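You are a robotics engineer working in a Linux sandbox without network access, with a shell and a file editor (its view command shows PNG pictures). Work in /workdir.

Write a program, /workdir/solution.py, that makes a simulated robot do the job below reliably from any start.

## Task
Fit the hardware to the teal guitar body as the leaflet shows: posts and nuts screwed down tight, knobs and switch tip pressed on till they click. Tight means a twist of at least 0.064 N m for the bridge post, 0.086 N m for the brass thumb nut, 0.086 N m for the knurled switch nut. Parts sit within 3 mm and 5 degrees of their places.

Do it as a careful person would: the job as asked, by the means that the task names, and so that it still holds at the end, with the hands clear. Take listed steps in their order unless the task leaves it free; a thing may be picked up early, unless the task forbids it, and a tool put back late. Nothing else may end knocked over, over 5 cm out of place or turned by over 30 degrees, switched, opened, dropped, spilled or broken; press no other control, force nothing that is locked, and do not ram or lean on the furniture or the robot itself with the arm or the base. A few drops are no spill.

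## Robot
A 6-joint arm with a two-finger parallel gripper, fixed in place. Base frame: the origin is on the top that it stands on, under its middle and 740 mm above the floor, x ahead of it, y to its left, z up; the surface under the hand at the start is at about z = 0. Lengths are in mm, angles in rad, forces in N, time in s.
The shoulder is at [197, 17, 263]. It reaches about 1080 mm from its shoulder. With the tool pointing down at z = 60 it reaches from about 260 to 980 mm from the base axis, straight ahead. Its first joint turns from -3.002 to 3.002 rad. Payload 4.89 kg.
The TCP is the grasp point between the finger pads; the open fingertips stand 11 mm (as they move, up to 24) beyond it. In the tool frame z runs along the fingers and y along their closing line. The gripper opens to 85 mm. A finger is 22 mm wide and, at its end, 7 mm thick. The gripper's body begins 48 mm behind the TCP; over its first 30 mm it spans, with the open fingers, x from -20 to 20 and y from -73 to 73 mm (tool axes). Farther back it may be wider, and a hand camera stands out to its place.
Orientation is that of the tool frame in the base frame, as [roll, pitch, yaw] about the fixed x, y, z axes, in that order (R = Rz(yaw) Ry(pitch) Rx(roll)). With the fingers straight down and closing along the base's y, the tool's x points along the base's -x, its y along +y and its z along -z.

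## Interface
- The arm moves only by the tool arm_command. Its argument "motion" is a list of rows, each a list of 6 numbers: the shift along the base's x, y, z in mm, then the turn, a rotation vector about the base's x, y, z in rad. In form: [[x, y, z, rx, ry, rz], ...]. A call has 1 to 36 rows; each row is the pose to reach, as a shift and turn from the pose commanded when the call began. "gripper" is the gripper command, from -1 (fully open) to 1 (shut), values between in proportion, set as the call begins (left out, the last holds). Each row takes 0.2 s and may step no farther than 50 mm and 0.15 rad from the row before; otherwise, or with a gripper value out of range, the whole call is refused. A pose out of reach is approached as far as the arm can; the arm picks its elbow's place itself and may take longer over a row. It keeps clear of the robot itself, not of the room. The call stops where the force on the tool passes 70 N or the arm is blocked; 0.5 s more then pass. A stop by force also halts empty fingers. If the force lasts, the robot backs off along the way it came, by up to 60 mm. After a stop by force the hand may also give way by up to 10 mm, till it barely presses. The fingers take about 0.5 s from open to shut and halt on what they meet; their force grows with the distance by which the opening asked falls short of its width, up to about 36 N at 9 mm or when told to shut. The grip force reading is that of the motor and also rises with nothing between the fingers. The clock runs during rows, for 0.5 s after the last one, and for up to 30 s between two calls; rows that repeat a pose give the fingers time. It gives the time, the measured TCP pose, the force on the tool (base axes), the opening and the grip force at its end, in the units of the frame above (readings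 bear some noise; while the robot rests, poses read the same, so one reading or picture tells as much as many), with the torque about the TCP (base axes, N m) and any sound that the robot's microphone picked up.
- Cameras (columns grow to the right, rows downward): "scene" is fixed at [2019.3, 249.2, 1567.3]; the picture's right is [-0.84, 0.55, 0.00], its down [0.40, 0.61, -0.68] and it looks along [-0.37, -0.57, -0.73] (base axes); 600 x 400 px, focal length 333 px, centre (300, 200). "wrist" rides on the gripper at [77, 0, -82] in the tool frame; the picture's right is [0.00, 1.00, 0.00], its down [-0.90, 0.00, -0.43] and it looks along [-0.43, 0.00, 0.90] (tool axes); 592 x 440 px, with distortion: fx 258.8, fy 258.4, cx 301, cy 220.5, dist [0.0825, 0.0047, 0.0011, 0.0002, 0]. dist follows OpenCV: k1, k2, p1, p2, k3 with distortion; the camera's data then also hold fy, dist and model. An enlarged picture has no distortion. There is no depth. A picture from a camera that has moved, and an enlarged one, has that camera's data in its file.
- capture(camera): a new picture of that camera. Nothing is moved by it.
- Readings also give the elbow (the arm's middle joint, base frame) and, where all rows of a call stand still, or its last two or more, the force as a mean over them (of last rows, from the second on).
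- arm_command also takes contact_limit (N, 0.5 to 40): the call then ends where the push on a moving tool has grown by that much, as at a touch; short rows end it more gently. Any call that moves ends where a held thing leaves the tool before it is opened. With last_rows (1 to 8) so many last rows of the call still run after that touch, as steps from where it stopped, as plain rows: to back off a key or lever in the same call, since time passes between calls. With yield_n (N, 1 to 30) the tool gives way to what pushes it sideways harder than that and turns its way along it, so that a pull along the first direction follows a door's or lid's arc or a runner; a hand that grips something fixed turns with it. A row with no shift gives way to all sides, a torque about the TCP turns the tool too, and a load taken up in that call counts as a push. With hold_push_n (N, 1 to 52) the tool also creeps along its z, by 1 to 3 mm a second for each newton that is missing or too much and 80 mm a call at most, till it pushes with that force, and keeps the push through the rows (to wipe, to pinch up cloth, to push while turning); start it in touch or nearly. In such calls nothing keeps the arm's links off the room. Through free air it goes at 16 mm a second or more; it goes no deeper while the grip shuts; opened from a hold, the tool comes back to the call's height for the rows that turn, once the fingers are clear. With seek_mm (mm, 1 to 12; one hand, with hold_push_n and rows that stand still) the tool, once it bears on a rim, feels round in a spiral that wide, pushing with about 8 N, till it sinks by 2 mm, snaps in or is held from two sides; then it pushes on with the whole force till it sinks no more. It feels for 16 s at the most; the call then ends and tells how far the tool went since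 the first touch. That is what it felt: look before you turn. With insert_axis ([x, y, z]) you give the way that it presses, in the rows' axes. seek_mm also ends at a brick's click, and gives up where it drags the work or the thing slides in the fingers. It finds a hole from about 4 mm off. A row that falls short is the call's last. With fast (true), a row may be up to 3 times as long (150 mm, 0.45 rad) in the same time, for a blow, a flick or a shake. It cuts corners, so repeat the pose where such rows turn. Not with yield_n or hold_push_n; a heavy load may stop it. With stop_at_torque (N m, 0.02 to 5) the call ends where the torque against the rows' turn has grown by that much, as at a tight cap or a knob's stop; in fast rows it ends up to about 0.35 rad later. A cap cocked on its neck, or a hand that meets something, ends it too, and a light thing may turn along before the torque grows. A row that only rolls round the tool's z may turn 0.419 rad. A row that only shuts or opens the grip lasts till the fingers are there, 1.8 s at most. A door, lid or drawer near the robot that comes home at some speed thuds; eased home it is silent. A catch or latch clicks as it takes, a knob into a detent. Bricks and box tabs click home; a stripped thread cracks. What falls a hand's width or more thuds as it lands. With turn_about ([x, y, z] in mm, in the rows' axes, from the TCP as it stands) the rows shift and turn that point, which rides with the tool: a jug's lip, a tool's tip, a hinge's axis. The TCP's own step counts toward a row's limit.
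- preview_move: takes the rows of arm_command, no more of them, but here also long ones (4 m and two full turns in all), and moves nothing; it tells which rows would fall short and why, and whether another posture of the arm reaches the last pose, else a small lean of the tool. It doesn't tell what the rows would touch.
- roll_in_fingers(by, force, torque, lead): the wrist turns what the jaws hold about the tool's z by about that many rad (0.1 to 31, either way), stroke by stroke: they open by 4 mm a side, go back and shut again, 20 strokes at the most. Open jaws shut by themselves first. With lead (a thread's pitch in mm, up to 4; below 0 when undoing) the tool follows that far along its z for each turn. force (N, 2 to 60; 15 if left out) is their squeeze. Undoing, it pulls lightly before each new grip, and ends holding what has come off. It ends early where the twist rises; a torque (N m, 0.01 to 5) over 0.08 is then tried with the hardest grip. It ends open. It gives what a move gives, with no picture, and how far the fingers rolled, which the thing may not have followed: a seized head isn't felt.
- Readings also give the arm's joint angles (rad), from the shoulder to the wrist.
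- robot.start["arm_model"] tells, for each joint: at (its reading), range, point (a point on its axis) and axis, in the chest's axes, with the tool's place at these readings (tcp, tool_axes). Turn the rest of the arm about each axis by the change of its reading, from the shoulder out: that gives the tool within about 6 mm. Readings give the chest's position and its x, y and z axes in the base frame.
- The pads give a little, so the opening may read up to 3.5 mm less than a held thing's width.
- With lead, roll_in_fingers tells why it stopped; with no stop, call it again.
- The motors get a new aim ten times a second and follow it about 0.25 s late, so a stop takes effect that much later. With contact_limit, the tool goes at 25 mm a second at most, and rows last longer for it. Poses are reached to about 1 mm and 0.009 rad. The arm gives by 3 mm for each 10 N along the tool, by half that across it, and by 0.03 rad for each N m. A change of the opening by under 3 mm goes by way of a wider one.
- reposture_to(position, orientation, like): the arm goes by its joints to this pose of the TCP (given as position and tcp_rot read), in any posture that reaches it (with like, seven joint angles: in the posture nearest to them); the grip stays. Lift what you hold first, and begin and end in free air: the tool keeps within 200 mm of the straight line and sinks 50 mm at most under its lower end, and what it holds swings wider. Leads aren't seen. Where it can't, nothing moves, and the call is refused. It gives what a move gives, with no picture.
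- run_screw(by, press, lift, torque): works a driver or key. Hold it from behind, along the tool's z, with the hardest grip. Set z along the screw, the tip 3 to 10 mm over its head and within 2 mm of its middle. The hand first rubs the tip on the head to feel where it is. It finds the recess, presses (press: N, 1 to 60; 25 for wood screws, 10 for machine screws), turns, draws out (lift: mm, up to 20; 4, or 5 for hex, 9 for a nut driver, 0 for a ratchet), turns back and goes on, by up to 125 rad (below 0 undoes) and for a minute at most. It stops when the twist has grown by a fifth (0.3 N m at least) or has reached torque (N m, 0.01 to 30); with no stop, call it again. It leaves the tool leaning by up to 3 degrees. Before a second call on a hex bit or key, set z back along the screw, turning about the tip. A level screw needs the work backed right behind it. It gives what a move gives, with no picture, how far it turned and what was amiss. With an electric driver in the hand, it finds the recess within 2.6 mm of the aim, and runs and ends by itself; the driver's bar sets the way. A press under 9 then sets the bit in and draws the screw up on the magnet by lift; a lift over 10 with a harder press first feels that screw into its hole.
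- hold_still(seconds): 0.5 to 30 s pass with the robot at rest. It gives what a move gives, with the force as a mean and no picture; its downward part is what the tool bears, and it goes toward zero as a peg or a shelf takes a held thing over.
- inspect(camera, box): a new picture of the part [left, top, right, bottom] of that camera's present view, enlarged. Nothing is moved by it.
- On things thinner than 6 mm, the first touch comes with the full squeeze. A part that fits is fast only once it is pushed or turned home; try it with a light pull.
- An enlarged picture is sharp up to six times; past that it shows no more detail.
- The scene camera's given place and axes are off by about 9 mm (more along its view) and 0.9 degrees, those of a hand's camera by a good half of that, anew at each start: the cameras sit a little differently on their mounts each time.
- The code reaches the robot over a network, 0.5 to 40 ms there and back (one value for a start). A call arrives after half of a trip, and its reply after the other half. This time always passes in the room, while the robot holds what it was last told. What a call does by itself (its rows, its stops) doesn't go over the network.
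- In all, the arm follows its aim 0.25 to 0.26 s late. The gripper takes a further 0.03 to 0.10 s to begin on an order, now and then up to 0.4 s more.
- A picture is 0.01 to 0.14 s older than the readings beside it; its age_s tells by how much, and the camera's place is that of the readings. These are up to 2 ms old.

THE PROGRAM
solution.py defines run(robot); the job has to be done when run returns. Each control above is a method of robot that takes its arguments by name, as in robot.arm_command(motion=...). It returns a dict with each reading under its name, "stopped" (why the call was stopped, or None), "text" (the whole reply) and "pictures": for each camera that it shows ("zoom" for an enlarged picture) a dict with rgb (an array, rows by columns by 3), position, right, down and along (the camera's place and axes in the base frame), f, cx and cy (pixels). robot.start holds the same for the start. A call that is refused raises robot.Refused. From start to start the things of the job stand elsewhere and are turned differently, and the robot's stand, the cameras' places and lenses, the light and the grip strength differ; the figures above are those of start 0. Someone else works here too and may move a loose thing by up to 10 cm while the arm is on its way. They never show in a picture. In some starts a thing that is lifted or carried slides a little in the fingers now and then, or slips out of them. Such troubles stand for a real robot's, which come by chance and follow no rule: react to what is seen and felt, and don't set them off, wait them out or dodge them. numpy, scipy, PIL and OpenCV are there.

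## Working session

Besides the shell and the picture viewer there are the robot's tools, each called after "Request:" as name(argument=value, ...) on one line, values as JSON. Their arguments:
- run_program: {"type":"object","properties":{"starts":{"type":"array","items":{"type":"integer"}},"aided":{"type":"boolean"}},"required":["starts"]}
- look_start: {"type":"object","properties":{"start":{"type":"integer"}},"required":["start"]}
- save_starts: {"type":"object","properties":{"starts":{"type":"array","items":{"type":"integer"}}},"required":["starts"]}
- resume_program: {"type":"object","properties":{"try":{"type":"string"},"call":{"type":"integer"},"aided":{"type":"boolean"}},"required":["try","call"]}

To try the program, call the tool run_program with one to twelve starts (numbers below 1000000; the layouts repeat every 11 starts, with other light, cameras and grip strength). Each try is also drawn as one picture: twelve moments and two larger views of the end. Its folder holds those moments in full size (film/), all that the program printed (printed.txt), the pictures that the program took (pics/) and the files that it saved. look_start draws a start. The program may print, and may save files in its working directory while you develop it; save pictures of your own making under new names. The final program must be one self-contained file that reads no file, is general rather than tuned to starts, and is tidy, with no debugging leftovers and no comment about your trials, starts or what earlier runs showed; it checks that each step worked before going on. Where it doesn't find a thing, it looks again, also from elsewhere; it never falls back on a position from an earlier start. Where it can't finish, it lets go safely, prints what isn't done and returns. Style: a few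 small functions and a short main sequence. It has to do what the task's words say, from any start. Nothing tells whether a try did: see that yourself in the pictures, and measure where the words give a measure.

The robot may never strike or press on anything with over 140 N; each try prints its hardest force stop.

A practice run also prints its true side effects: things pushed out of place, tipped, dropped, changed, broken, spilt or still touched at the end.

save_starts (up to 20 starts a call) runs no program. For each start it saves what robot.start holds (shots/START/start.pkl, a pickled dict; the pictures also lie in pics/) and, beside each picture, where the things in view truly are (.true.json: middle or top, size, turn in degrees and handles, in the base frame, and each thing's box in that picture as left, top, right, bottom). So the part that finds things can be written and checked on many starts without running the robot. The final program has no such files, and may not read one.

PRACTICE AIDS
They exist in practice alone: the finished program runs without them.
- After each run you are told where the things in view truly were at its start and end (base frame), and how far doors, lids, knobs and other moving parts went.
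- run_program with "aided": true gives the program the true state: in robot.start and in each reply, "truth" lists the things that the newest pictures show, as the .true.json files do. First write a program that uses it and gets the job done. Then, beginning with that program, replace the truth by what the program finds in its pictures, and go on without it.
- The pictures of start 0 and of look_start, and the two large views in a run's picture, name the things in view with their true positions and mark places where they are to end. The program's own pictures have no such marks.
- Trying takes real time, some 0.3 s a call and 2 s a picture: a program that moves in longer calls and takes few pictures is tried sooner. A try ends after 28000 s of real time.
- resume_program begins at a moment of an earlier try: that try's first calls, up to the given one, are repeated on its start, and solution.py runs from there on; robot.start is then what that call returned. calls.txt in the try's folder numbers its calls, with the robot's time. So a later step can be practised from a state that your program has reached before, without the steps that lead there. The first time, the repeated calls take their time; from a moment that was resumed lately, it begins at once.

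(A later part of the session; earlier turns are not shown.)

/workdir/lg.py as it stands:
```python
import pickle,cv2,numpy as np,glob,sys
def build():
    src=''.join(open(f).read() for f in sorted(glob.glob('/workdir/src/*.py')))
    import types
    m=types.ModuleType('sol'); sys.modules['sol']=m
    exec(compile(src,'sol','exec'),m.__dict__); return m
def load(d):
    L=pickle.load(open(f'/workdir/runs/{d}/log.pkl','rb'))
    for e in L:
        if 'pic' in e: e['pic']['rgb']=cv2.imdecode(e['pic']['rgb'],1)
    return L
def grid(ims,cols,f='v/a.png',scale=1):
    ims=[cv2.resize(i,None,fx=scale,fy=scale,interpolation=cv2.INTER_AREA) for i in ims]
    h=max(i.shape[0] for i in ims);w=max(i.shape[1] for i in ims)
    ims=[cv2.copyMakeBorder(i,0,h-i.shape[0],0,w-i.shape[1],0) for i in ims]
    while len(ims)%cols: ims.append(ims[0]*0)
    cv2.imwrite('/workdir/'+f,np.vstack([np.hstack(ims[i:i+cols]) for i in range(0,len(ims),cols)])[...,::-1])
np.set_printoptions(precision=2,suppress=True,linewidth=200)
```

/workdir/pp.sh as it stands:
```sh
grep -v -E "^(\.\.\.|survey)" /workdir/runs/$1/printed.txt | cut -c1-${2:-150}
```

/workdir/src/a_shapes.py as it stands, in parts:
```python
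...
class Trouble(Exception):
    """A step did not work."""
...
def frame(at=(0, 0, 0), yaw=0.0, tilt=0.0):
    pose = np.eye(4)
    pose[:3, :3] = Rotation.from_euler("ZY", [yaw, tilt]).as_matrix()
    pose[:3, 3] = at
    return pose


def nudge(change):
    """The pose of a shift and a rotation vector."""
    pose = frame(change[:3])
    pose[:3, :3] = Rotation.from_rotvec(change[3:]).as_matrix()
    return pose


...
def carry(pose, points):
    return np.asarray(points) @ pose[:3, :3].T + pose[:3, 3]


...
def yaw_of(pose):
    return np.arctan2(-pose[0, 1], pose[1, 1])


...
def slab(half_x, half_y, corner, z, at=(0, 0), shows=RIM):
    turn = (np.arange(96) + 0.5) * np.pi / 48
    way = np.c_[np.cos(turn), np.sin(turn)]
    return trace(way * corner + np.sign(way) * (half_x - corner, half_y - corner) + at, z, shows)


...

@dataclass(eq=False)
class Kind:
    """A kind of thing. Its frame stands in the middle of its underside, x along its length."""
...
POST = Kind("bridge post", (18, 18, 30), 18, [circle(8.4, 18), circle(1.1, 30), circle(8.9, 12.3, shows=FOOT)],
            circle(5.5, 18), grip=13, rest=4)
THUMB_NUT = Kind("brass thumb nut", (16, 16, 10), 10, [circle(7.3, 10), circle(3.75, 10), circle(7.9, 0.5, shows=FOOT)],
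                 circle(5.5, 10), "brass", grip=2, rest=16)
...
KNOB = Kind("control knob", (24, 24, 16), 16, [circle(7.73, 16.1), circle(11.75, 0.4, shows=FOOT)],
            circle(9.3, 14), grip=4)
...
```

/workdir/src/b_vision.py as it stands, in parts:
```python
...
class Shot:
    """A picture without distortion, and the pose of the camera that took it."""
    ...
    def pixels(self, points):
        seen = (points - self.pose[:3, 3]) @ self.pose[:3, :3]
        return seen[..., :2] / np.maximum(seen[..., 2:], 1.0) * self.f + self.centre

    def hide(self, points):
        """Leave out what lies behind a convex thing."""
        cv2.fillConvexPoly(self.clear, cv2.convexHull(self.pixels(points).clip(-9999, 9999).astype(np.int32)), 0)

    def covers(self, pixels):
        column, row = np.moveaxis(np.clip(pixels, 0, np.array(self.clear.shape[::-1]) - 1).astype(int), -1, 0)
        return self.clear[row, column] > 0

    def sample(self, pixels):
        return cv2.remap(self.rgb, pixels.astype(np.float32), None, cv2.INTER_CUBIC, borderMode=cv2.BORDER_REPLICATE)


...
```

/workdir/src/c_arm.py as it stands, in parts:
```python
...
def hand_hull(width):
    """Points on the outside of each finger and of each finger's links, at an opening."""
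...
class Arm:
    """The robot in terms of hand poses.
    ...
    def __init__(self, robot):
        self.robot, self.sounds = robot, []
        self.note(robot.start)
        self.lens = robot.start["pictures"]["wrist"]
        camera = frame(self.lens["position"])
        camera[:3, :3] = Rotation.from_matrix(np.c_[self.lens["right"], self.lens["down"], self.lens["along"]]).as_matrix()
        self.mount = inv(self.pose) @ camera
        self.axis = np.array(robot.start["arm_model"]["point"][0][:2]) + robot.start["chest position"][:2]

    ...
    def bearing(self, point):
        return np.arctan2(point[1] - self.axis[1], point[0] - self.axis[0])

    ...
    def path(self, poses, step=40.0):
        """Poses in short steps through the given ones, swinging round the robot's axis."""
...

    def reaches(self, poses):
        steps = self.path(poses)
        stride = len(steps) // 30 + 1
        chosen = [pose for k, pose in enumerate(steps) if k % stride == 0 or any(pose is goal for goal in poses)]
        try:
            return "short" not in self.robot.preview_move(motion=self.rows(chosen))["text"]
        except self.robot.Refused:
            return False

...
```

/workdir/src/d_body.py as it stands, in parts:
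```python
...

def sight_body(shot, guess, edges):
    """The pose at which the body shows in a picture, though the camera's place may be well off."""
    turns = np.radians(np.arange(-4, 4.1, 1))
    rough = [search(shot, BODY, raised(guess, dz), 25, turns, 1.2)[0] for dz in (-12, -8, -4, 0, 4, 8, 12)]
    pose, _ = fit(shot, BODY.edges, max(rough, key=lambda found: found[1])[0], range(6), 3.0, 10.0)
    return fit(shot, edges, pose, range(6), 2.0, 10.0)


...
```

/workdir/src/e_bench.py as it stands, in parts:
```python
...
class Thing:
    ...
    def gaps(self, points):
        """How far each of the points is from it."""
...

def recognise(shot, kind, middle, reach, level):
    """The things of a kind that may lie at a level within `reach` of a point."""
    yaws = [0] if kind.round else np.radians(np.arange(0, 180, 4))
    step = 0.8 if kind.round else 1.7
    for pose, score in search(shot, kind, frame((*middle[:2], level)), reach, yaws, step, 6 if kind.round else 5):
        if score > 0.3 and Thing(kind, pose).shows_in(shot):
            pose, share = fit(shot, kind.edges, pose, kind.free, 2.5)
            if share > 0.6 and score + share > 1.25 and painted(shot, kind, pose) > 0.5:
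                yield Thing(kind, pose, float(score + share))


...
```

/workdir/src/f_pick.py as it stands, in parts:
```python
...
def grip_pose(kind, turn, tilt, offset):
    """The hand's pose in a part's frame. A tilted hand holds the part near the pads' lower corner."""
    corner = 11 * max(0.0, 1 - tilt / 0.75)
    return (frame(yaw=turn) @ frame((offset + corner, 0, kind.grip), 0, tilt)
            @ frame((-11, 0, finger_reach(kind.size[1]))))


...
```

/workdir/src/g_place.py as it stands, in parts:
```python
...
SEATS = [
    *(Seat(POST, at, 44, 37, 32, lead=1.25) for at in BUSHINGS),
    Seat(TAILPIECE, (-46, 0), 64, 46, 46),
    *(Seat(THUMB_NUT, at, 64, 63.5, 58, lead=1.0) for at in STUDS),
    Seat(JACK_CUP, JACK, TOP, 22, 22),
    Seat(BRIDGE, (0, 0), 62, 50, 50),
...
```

View /workdir/v/a.png

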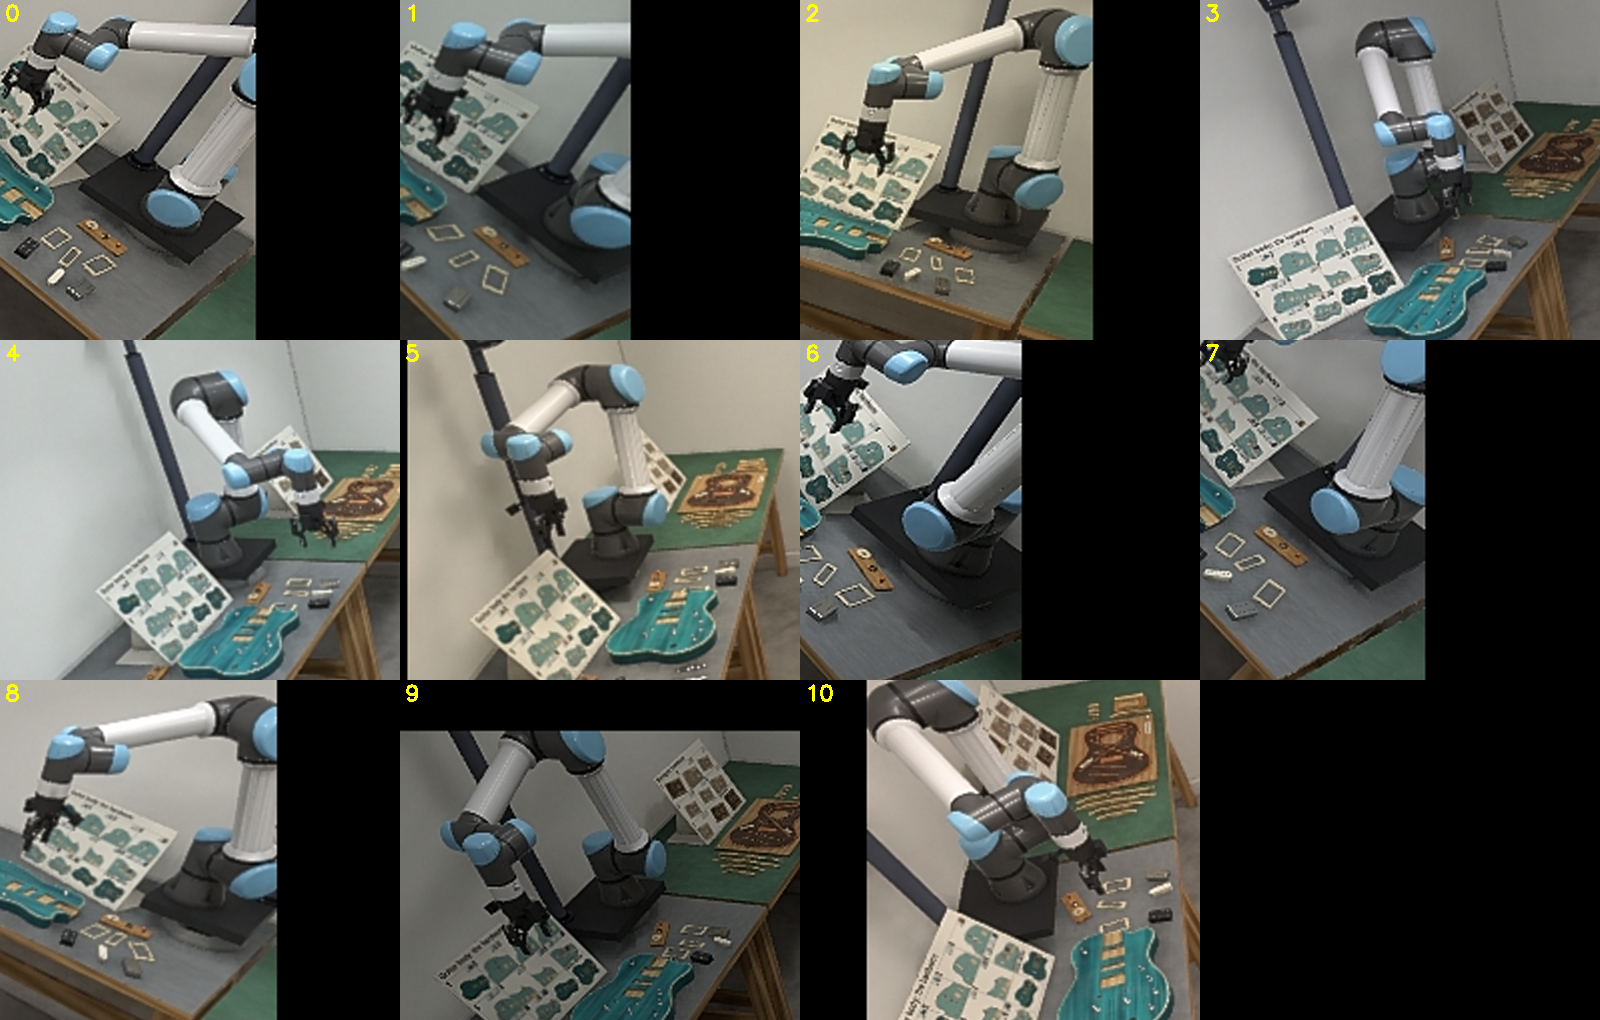

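```bash
cd /workdir && for d in runs/012_* runs/018* runs/019* runs/020*; do echo $d $(stat -c %y $d/solution.py | cut -c12-19) $(stat -c %y $d/printed.txt | cut -c12-19) $(stat -c %y $d/log.pkl 2>/dev/null| cut -c12-19) $(tail -1 $d/calls.txt); done; cat runs/019_start0/calls.txt | awk '{print $4}' | sort | uniq -c; bash pp.sh 019_start0 170| head -150
```

```text
runs/012_start0 19:53:27 19:54:41 19:54:44 39 56.0 s inspect
runs/012_start1 19:53:06 19:54:18 19:54:21 39 55.7 s inspect
runs/012_start10 19:53:33 19:54:49 19:54:52 39 55.2 s inspect
runs/012_start2 19:53:53 19:55:04 19:55:07 42 59.3 s inspect
runs/012_start3 19:53:12 19:54:11 19:54:11 22 37.2 s inspect
runs/012_start4 19:53:12 19:54:30 19:54:33 40 57.4 s inspect
runs/012_start5 19:53:41 19:53:46 19:53:46 3 5.1 s arm_command
runs/012_start6 19:53:41 19:54:51 19:54:54 39 55.0 s inspect
runs/012_start7 19:53:08 19:53:13 19:53:13 4 5.8 s arm_command
runs/012_start8 19:54:01 19:55:07 19:55:10 40 55.6 s inspect
runs/012_start9 19:53:56 19:55:01 19:55:04 39 54.1 s inspect
runs/018_start0 21:02:22 21:02:57 21:02:57 36 56.9 s arm_command
runs/019_start0 21:04:06 21:04:58 21:04:58 56 44.9 s inspect
runs/020_start0 21:08:42 21:17:34 21:17:34 166 524.2 s arm_command
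runs/020_start4 21:08:42 21:11:59 21:11:59 79 179.9 s arm_command
     28 arm_command
     28 inspect
1.0
[ 0.  0. -2.] read-cmd [ 0.  -0.3 -0.5] cam-cmd [ 0.3  0.  -0.6] seen-cmd [-0.05 -0.07] 1.0 [-1.567, 0.401, 0.0, 2.162]
[ 0.  0. -2.] read-cmd [ 0.   0.  -0.7] cam-cmd [ 0.4 -0.1 -0.5] seen-cmd [-0.03 -0.07] 1.0 [-1.567, 0.407, 0.0, 2.162]
[ 0.  0. -2.] read-cmd [ 1.  -0.8 -0.4] cam-cmd [ 1.1 -0.6 -0.3] seen-cmd [ 0.86 -0.65] 1.0 [-1.566, 0.412, 0.0, 2.161]
[ 0.  0. -2.] read-cmd [ 1.  -0.7 -0.5] cam-cmd [ 1.1 -0.7 -0.3] seen-cmd [ 0.84 -0.66] 1.0 [-1.566, 0.417, 0.0, 2.162]
[ 0.  0. -2.] read-cmd [ 0.4 -1.6 -0.2] cam-cmd [ 0.6 -1.4 -0.4] seen-cmd [ 0.32 -1.5 ] 1.0 [-1.566, 0.422, 0.0, 2.161]
[ 0.  0. -2.] read-cmd [ 0.4 -0.3  0. ] cam-cmd [ 0.5 -0.1  0.1] seen-cmd [ 0.39 -0.38] 1.0 [-1.566, 0.426, 0.0, 2.166]
[ 0.   0.  -0.2] read-cmd [ 0.4 -0.4  0.2] cam-cmd [ 0.5 -0.2  0.3] seen-cmd [ 0.4 -0.4] 1.0 [-1.566, 0.426, 0.0, 2.166]
[ 0.   0.  -0.2] read-cmd [ 0.4 -0.4  0.4] cam-cmd [ 0.5 -0.2  0.5] seen-cmd [ 0.41 -0.4 ] 1.0 [-1.566, 0.426, 0.0, 2.166]
[ 0.   0.  -0.2] read-cmd [ 0.4 -0.3  0.6] cam-cmd [ 0.5 -0.1  0.7] seen-cmd [ 0.42 -0.39] 1.0 [-1.566, 0.426, 0.0, 2.166]
[ 0.   0.  -0.2] read-cmd [ 0.4 -0.4  0.8] cam-cmd [ 0.5 -0.2  0.9] seen-cmd [ 0.44 -0.41] 1.0 [-1.566, 0.426, 0.0, 2.166]
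[ 0.   0.  -0.2] read-cmd [ 0.2 -0.8  0.4] cam-cmd [ 0.3 -0.9  0.5] seen-cmd [ 0.16 -0.9 ] 1.0 [-1.566, 0.428, 0.0, 2.164]
[ 0.   0.  -0.2] read-cmd [ 0.2 -0.8  0.6] cam-cmd [ 0.3 -0.9  0.7] seen-cmd [ 0.16 -0.9 ] 1.0 [-1.566, 0.428, 0.0, 2.164]
[ 0.   0.  -0.2] read-cmd [ 0.2 -0.8  0.8] cam-cmd [ 0.3 -0.9  0.9] seen-cmd [ 0.18 -0.91] 1.0 [-1.566, 0.428, 0.0, 2.164]
[0.2 0.  0. ] read-cmd [ 0.2 -0.8  0. ] cam-cmd [ 0.1 -0.8  0.1] seen-cmd [-0.08 -0.91] 1.0 [-1.566, 0.429, 0.0, 2.164]
[0.2 0.  0. ] read-cmd [ 0.  -0.8 -0.1] cam-cmd [-0.2 -0.8  0.1] seen-cmd [-0.28 -0.9 ] 1.0 [-1.566, 0.429, 0.0, 2.164]
[0.2 0.  0. ] read-cmd [-0.2 -0.8 -0.1] cam-cmd [-0.3 -0.8  0. ] seen-cmd [-0.47 -0.89] 1.0 [-1.566, 0.429, 0.0, 2.164]
[0.2 0.  0. ] read-cmd [-0.4 -0.8 -0.1] cam-cmd [-0.5 -0.8  0.1] seen-cmd [-0.67 -0.9 ] 1.0 [-1.566, 0.429, 0.0, 2.164]
[0.2 0.  0. ] read-cmd [ 0.  -0.9 -0.2] cam-cmd [ 0.2 -0.8 -0.1] seen-cmd [ 0.02 -0.7 ] 1.0 [-1.564, 0.429, 0.0, 2.164]
[0.2 0.  0. ] read-cmd [-0.2 -0.9 -0.3] cam-cmd [ 0.  -0.8 -0.1] seen-cmd [-0.18 -0.69] 1.0 [-1.564, 0.429, 0.0, 2.164]
[0.2 0.  0. ] read-cmd [-0.4 -0.9 -0.3] cam-cmd [-0.2 -0.8 -0.2] seen-cmd [-0.38 -0.69] 1.0 [-1.564, 0.429, 0.0, 2.164]
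[ 0.   -0.05  0.  ] read-cmd [-0.4  -0.85 -0.3 ] cam-cmd [-0.2  -0.75 -0.2 ] seen-cmd [-0.38 -0.64] 1.0 [-1.564, 0.429, 0.0, 2.164]
[ 0.   -0.05  0.  ] read-cmd [-0.8 -1.3 -0.2] cam-cmd [-0.7 -1.5 -0.4] seen-cmd [-0.9  -1.41] 1.0 [-1.566, 0.431, 0.0, 2.162]
[ 0.   -0.05  0.  ] read-cmd [-0.8  -1.25 -0.2 ] cam-cmd [-0.7  -1.45 -0.4 ] seen-cmd [-0.89 -1.35] 1.0 [-1.566, 0.431, 0.0, 2.162]
[ 0.   -0.05  0.  ] read-cmd [-0.8 -1.2 -0.2] cam-cmd [-0.7 -1.4 -0.4] seen-cmd [-0.89 -1.3 ] 1.0 [-1.566, 0.431, 0.0, 2.162]
[ 0.   -0.05  0.  ] read-cmd [ 0.   -0.25 -0.2 ] cam-cmd [-0.3  -0.15 -0.3 ] seen-cmd [-0.34 -0.43] 1.0 [-1.564, 0.429, 0.0, 2.164]
[ 0.   -0.05  0.  ] read-cmd [ 0.  -0.2 -0.2] cam-cmd [-0.3 -0.1 -0.3] seen-cmd [-0.34 -0.37] 1.0 [-1.564, 0.429, 0.0, 2.164]
```

```bash
cd /workdir && cat > lf.py <<'E'
from lg import *
S=build(); from sol import *
T=pickle.load(open('truth.pkl','rb'))
ims=[]
for n in (1,2,3,4,8,10):
    L=load(f'012_start{n}')
    lf=[t for t in T[n] if t['name']=='leaflet'][0]
    es=[e for e in L if e['span']==2000]
    e=es[-1]; shot=Shot(e['pic'],e['hand']@e['mount'])
    P=frame((*lf['centre'][:2],0),np.radians(lf['yaw']))
    im=e['pic']['rgb'].copy()
    for pts in ([(-210,-96.5,0),(210,-96.5,0),(210,96.5,0),(-210,96.5,0)],[(-210,-96.5,0),(210,-96.5,0),(210,38,265),(-210,38,265)]):
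        cv2.polylines(im,[shot.pixels(carry(P,pts)).astype(np.int32)],True,(255,0,255),1)
    ims.append(im)
grid(ims,3,scale=0.75)
E
python lf.py
```

```text
(no output)
```

View /workdir/v/a.png

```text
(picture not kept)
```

```bash
cd /workdir && cp -r src src_v020 && python - <<'E'
import re
def sub(f,a,b,n=1):
    s=open(f).read(); assert s.count(a)>=1,(f,a); open(f,'w').write(s.replace(a,b) if n==0 else s.replace(a,b,n))
A,B,C,D,E_,F,G=['src/'+x for x in('a_shapes.py','b_vision.py','c_arm.py','d_body.py','e_bench.py','f_pick.py','g_place.py')]
# Thing moves to the shapes
s=open(E_).read()
i=s.index('@dataclass(eq=False)\nclass Thing'); j=s.index('def recognise')
thing=s[i:j].rstrip('\n')+'\n'
open(E_,'w').write(s[:i]+s[j:])
a=open(A).read().rstrip('\n')+'\n'
a+='''LEAFLET = Kind("leaflet", (420, 297, 2), 0, [slab(210, 148.5, 1, 0)], slab(205, 143.5, 1, 0))
LEAN = nudge(np.array([0, 0, 0, 1.1, 0, 0])) @ frame((0, 148.5, 0))    # the leaflet, from the middle of its lower edge


'''+thing
open(A,'w').write(a)

sub(C,'''        self.robot, self.sounds = robot, []
''','''        self.robot, self.leaflet = robot, None
''')
sub(C,'''    def reaches(self, poses):
        steps = self.path(poses)
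''','''    def clearance(self, pose):
        """How far hand, camera, wrist and forearm stay from the leaflet at a pose."""
        if self.leaflet is None:
            return np.inf
        hand = carry(pose, [(0, 0, 30), (0, 0, 90), (-60, 0, 90), (0, 0, 140), (0, 0, 190), (0, 0, 242)])
        turn = self.bearing(hand[-1]) - np.arcsin(134 / max(norm(hand[-1, :2] - self.axis), 134))
        side, inward = np.array([-np.sin(turn), np.cos(turn), 0]), -np.array([np.cos(turn), np.sin(turn), -0.4])
        back = np.cross(pose[:3, 2], side)
        wrist = hand[-1] + 100 * back / norm(back) - np.outer((0, 50, 100, 150), side)
        forearm = wrist[2] - 27 * side + np.outer((50, 100, 150), inward)
        return min(self.leaflet.gaps(hand[:1])[0] - 25, self.leaflet.gaps(np.vstack([hand[1:], wrist, forearm])).min() - 55)

    def reaches(self, poses):
        steps = self.path(poses)
        if min(map(self.clearance, steps)) < min(0, self.clearance(self.aim)) - 2:
            return False
''')
sub(D,'''def sight_body(''','''def find_leaflet(arm, body):
    """The leaflet, which stands behind the body: the place at which its lower rim outshines what lies outside it."""
    shot = arm.look(carry(body, (40, 130, 0)), 500, 2000)
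    if shot is None:
        raise Trouble("the leaflet's place is out of reach")
    rim = LEAFLET.edges[LEAFLET.edges[:, 1] < 0][::2]
    shifts = np.array(list(product(range(-200, 280, 5), range(100, 420, 4), [0])))
    found = []
    for yaw in np.radians(np.arange(-45, 46, 1.5)):
        inside, outside = (shot.pixels(carry(body, carry(frame(yaw=yaw) @ LEAN, rim[:, :3] + by * rim[:, 3:6]) + shifts[:, None]))
                           for by in (-4, 5))
        contrast = ((shot.sample(inside) - shot.sample(outside)).min(axis=2) * shot.covers(inside)).mean(axis=1)
        found.append(Thing(LEAFLET, body @ frame(shifts[contrast.argmax()], yaw) @ LEAN, contrast.max() / shot.grey.mean()))
    return max(found, key=lambda thing: thing.merit)


def sight_body(''')
E
cat > lf.py <<'E'
from lg import *
import time
S=build(); from sol import *
T=pickle.load(open('truth.pkl','rb'))
class FA:
    def look(s,*a): return s.shot
for n in (0,1,2,4,6,8,9,10):
    L=load(f'012_start{n}')
    lf=[t for t in T[n] if t['name']=='leaflet']
    e=[e for e in L if e['span']==2000][-1]; fa=FA(); fa.shot=Shot(e['pic'],e['hand']@e['mount'])
    for p in hand_hull(85): fa.shot.hide(carry(e['hand'],p))
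    body=frame((530,260,0),np.pi) if n in(4,8) else frame((310,-480,0),np.pi/2)
    t0=time.time(); t=find_leaflet(fa,body); P=t.pose@inv(LEAN)@frame((0,96.5,0))
    print(n,round(time.time()-t0,1),P[:2,3],round(np.degrees(yaw_of(P)),1),round(t.merit,2),[(l['centre'],l['yaw']) for l in lf],(inv(body)@P)[:2,3])
E
python lf.py
```

```text
0 20.3 [  12.79 -475.02] 75.0 0.76 [] [  4.98 297.21]
1 20.0 [  14.33 -482.6 ] 97.5 0.87 [([17.0, -484.0, 133.0], 97.0)] [ -2.6  295.67]
2 19.9 [ -11.83 -422.47] 76.5 0.84 [([-7.0, -422.0, 133.0], 77.0)] [ 57.53 321.83]
4 18.4 [390.  -24.5] 180.0 0.72 [([392.0, -20.0, 133.0], 180.0)] [140.  284.5]
6 19.5 [   2.22 -460.18] 72.0 0.8 [] [ 19.82 307.78]
8 18.7 [385.18 -67.78] 162.0 0.85 [([388.0, -63.0, 133.0], 162.0)] [144.82 327.78]
9 20.1 [   9.8  -502.43] 85.5 0.8 [] [-22.43 300.2 ]
10 19.3 [  -9.31 -439.9 ] 81.0 0.83 [([-6.0, -438.0, 133.0], 80.0)] [ 40.1  319.31]
```

```bash
cd /workdir && sed -i 's/range(-200, 280, 5), range(100, 420, 4), \[0\]/range(-200, 280, 6), range(100, 400, 5), [0]/; s/np.arange(-45, 46, 1.5)/np.arange(-44, 45, 2)/; s/LEAFLET.edges\[:, 1\] < 0\]\[::2\]/LEAFLET.edges[:, 1] < 0][::3]/' src/d_body.py && python lf.py && cat > cl.py <<'E'
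from lg import *
S=build(); from sol import *
T=pickle.load(open('truth.pkl','rb'))
K={'bridge post':POST,'brass thumb nut':THUMB_NUT,'control knob':KNOB}
for n in (1,2,3,4,7,8,10):
    lf=[t for t in T[n] if t['name']=='leaflet'][0]
    a=Arm.__new__(Arm); a.axis=np.array([60.,0]); a.leaflet=Thing(LEAFLET,frame((*lf['centre'][:2],0),np.radians(lf['yaw']))@frame((0,-96.5,0))@LEAN)
    body=frame((530,260,0),np.pi) if n in(4,8) else frame((310,-480,0),np.pi/2)
    out=[]
    items=[(t['name'],K[t['name']],frame((*t['centre'][:2],K[t['name']].rest))) for t in T[n] if t['name'] in K]
    items+=[('seat '+s.kind.name,s.kind,body@frame((*s.at,s.home))) for s in SEATS]
    for name,k,P in items:
        c=[[a.clearance(P@grip_pose(k,turn,tilt,0)) for turn in np.radians(np.arange(0,360,15))] for tilt in (0,0.2,0.4,0.6)]
        if min(c[0])<15: out.append((name,carry(inv(body),P[:3,3])[:2].round().tolist(),round(min(c[0])),[round(max(x)) for x in c]))
    print(n,*out,sep='\n   ')
E
python cl.py
```

```text
0 6.5 [  17.24 -473.4 ] 74.0 0.8 [] [  6.6  292.76]
1 6.3 [  14.44 -483.43] 98.0 0.81 [([17.0, -484.0, 133.0], 97.0)] [ -3.43 295.56]
2 6.3 [  -9.39 -419.94] 78.0 0.76 [([-7.0, -422.0, 133.0], 77.0)] [ 60.06 319.39]
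4 6.4 [394.  -21.5] 180.0 0.67 [([392.0, -20.0, 133.0], 180.0)] [136.  281.5]
6 6.5 [  -1.78 -464.18] 72.0 0.69 [] [ 15.82 311.78]
8 6.0 [388.18 -66.78] 162.0 0.78 [([388.0, -63.0, 133.0], 162.0)] [141.82 326.78]
9 6.6 [   8.74 -505.27] 86.0 0.83 [] [-25.27 301.26]
10 6.6 [ -10.03 -441.24] 80.0 0.8 [([-6.0, -438.0, 133.0], 80.0)] [ 38.76 320.03]
1
   ('bridge post', [-272.0, 184.0], -33, [-33, -15, 8, 37])
   ('bridge post', [-233.0, 169.0], -43, [-37, -10, 8, 25])
   ('brass thumb nut', [-312.0, 197.0], -28, [-28, 0, 21, 51])
   ('brass thumb nut', [-352.0, 211.0], -24, [-24, 12, 39, 56])
   ('control knob', [-193.0, 102.0], 4, [4, 37, 56, 75])
2
   ('bridge post', [-268.0, 204.0], 6, [6, 51, 96, 118])
   ('bridge post', [-228.0, 219.0], -13, [-13, 28, 63, 84])
3
   ('seat switch disc', [186.0, 80.0], 14, [25, 62, 75, 84])
4
   ('bridge post', [-159.0, 203.0], -29, [-29, -8, 19, 52])
   ('bridge post', [-117.0, 205.0], -52, [-29, -13, 0, 18])
   ('brass thumb nut', [-200.0, 201.0], -26, [-26, 4, 37, 60])
   ('brass thumb nut', [-242.0, 199.0], -15, [-15, 23, 51, 69])
7
8
10
```

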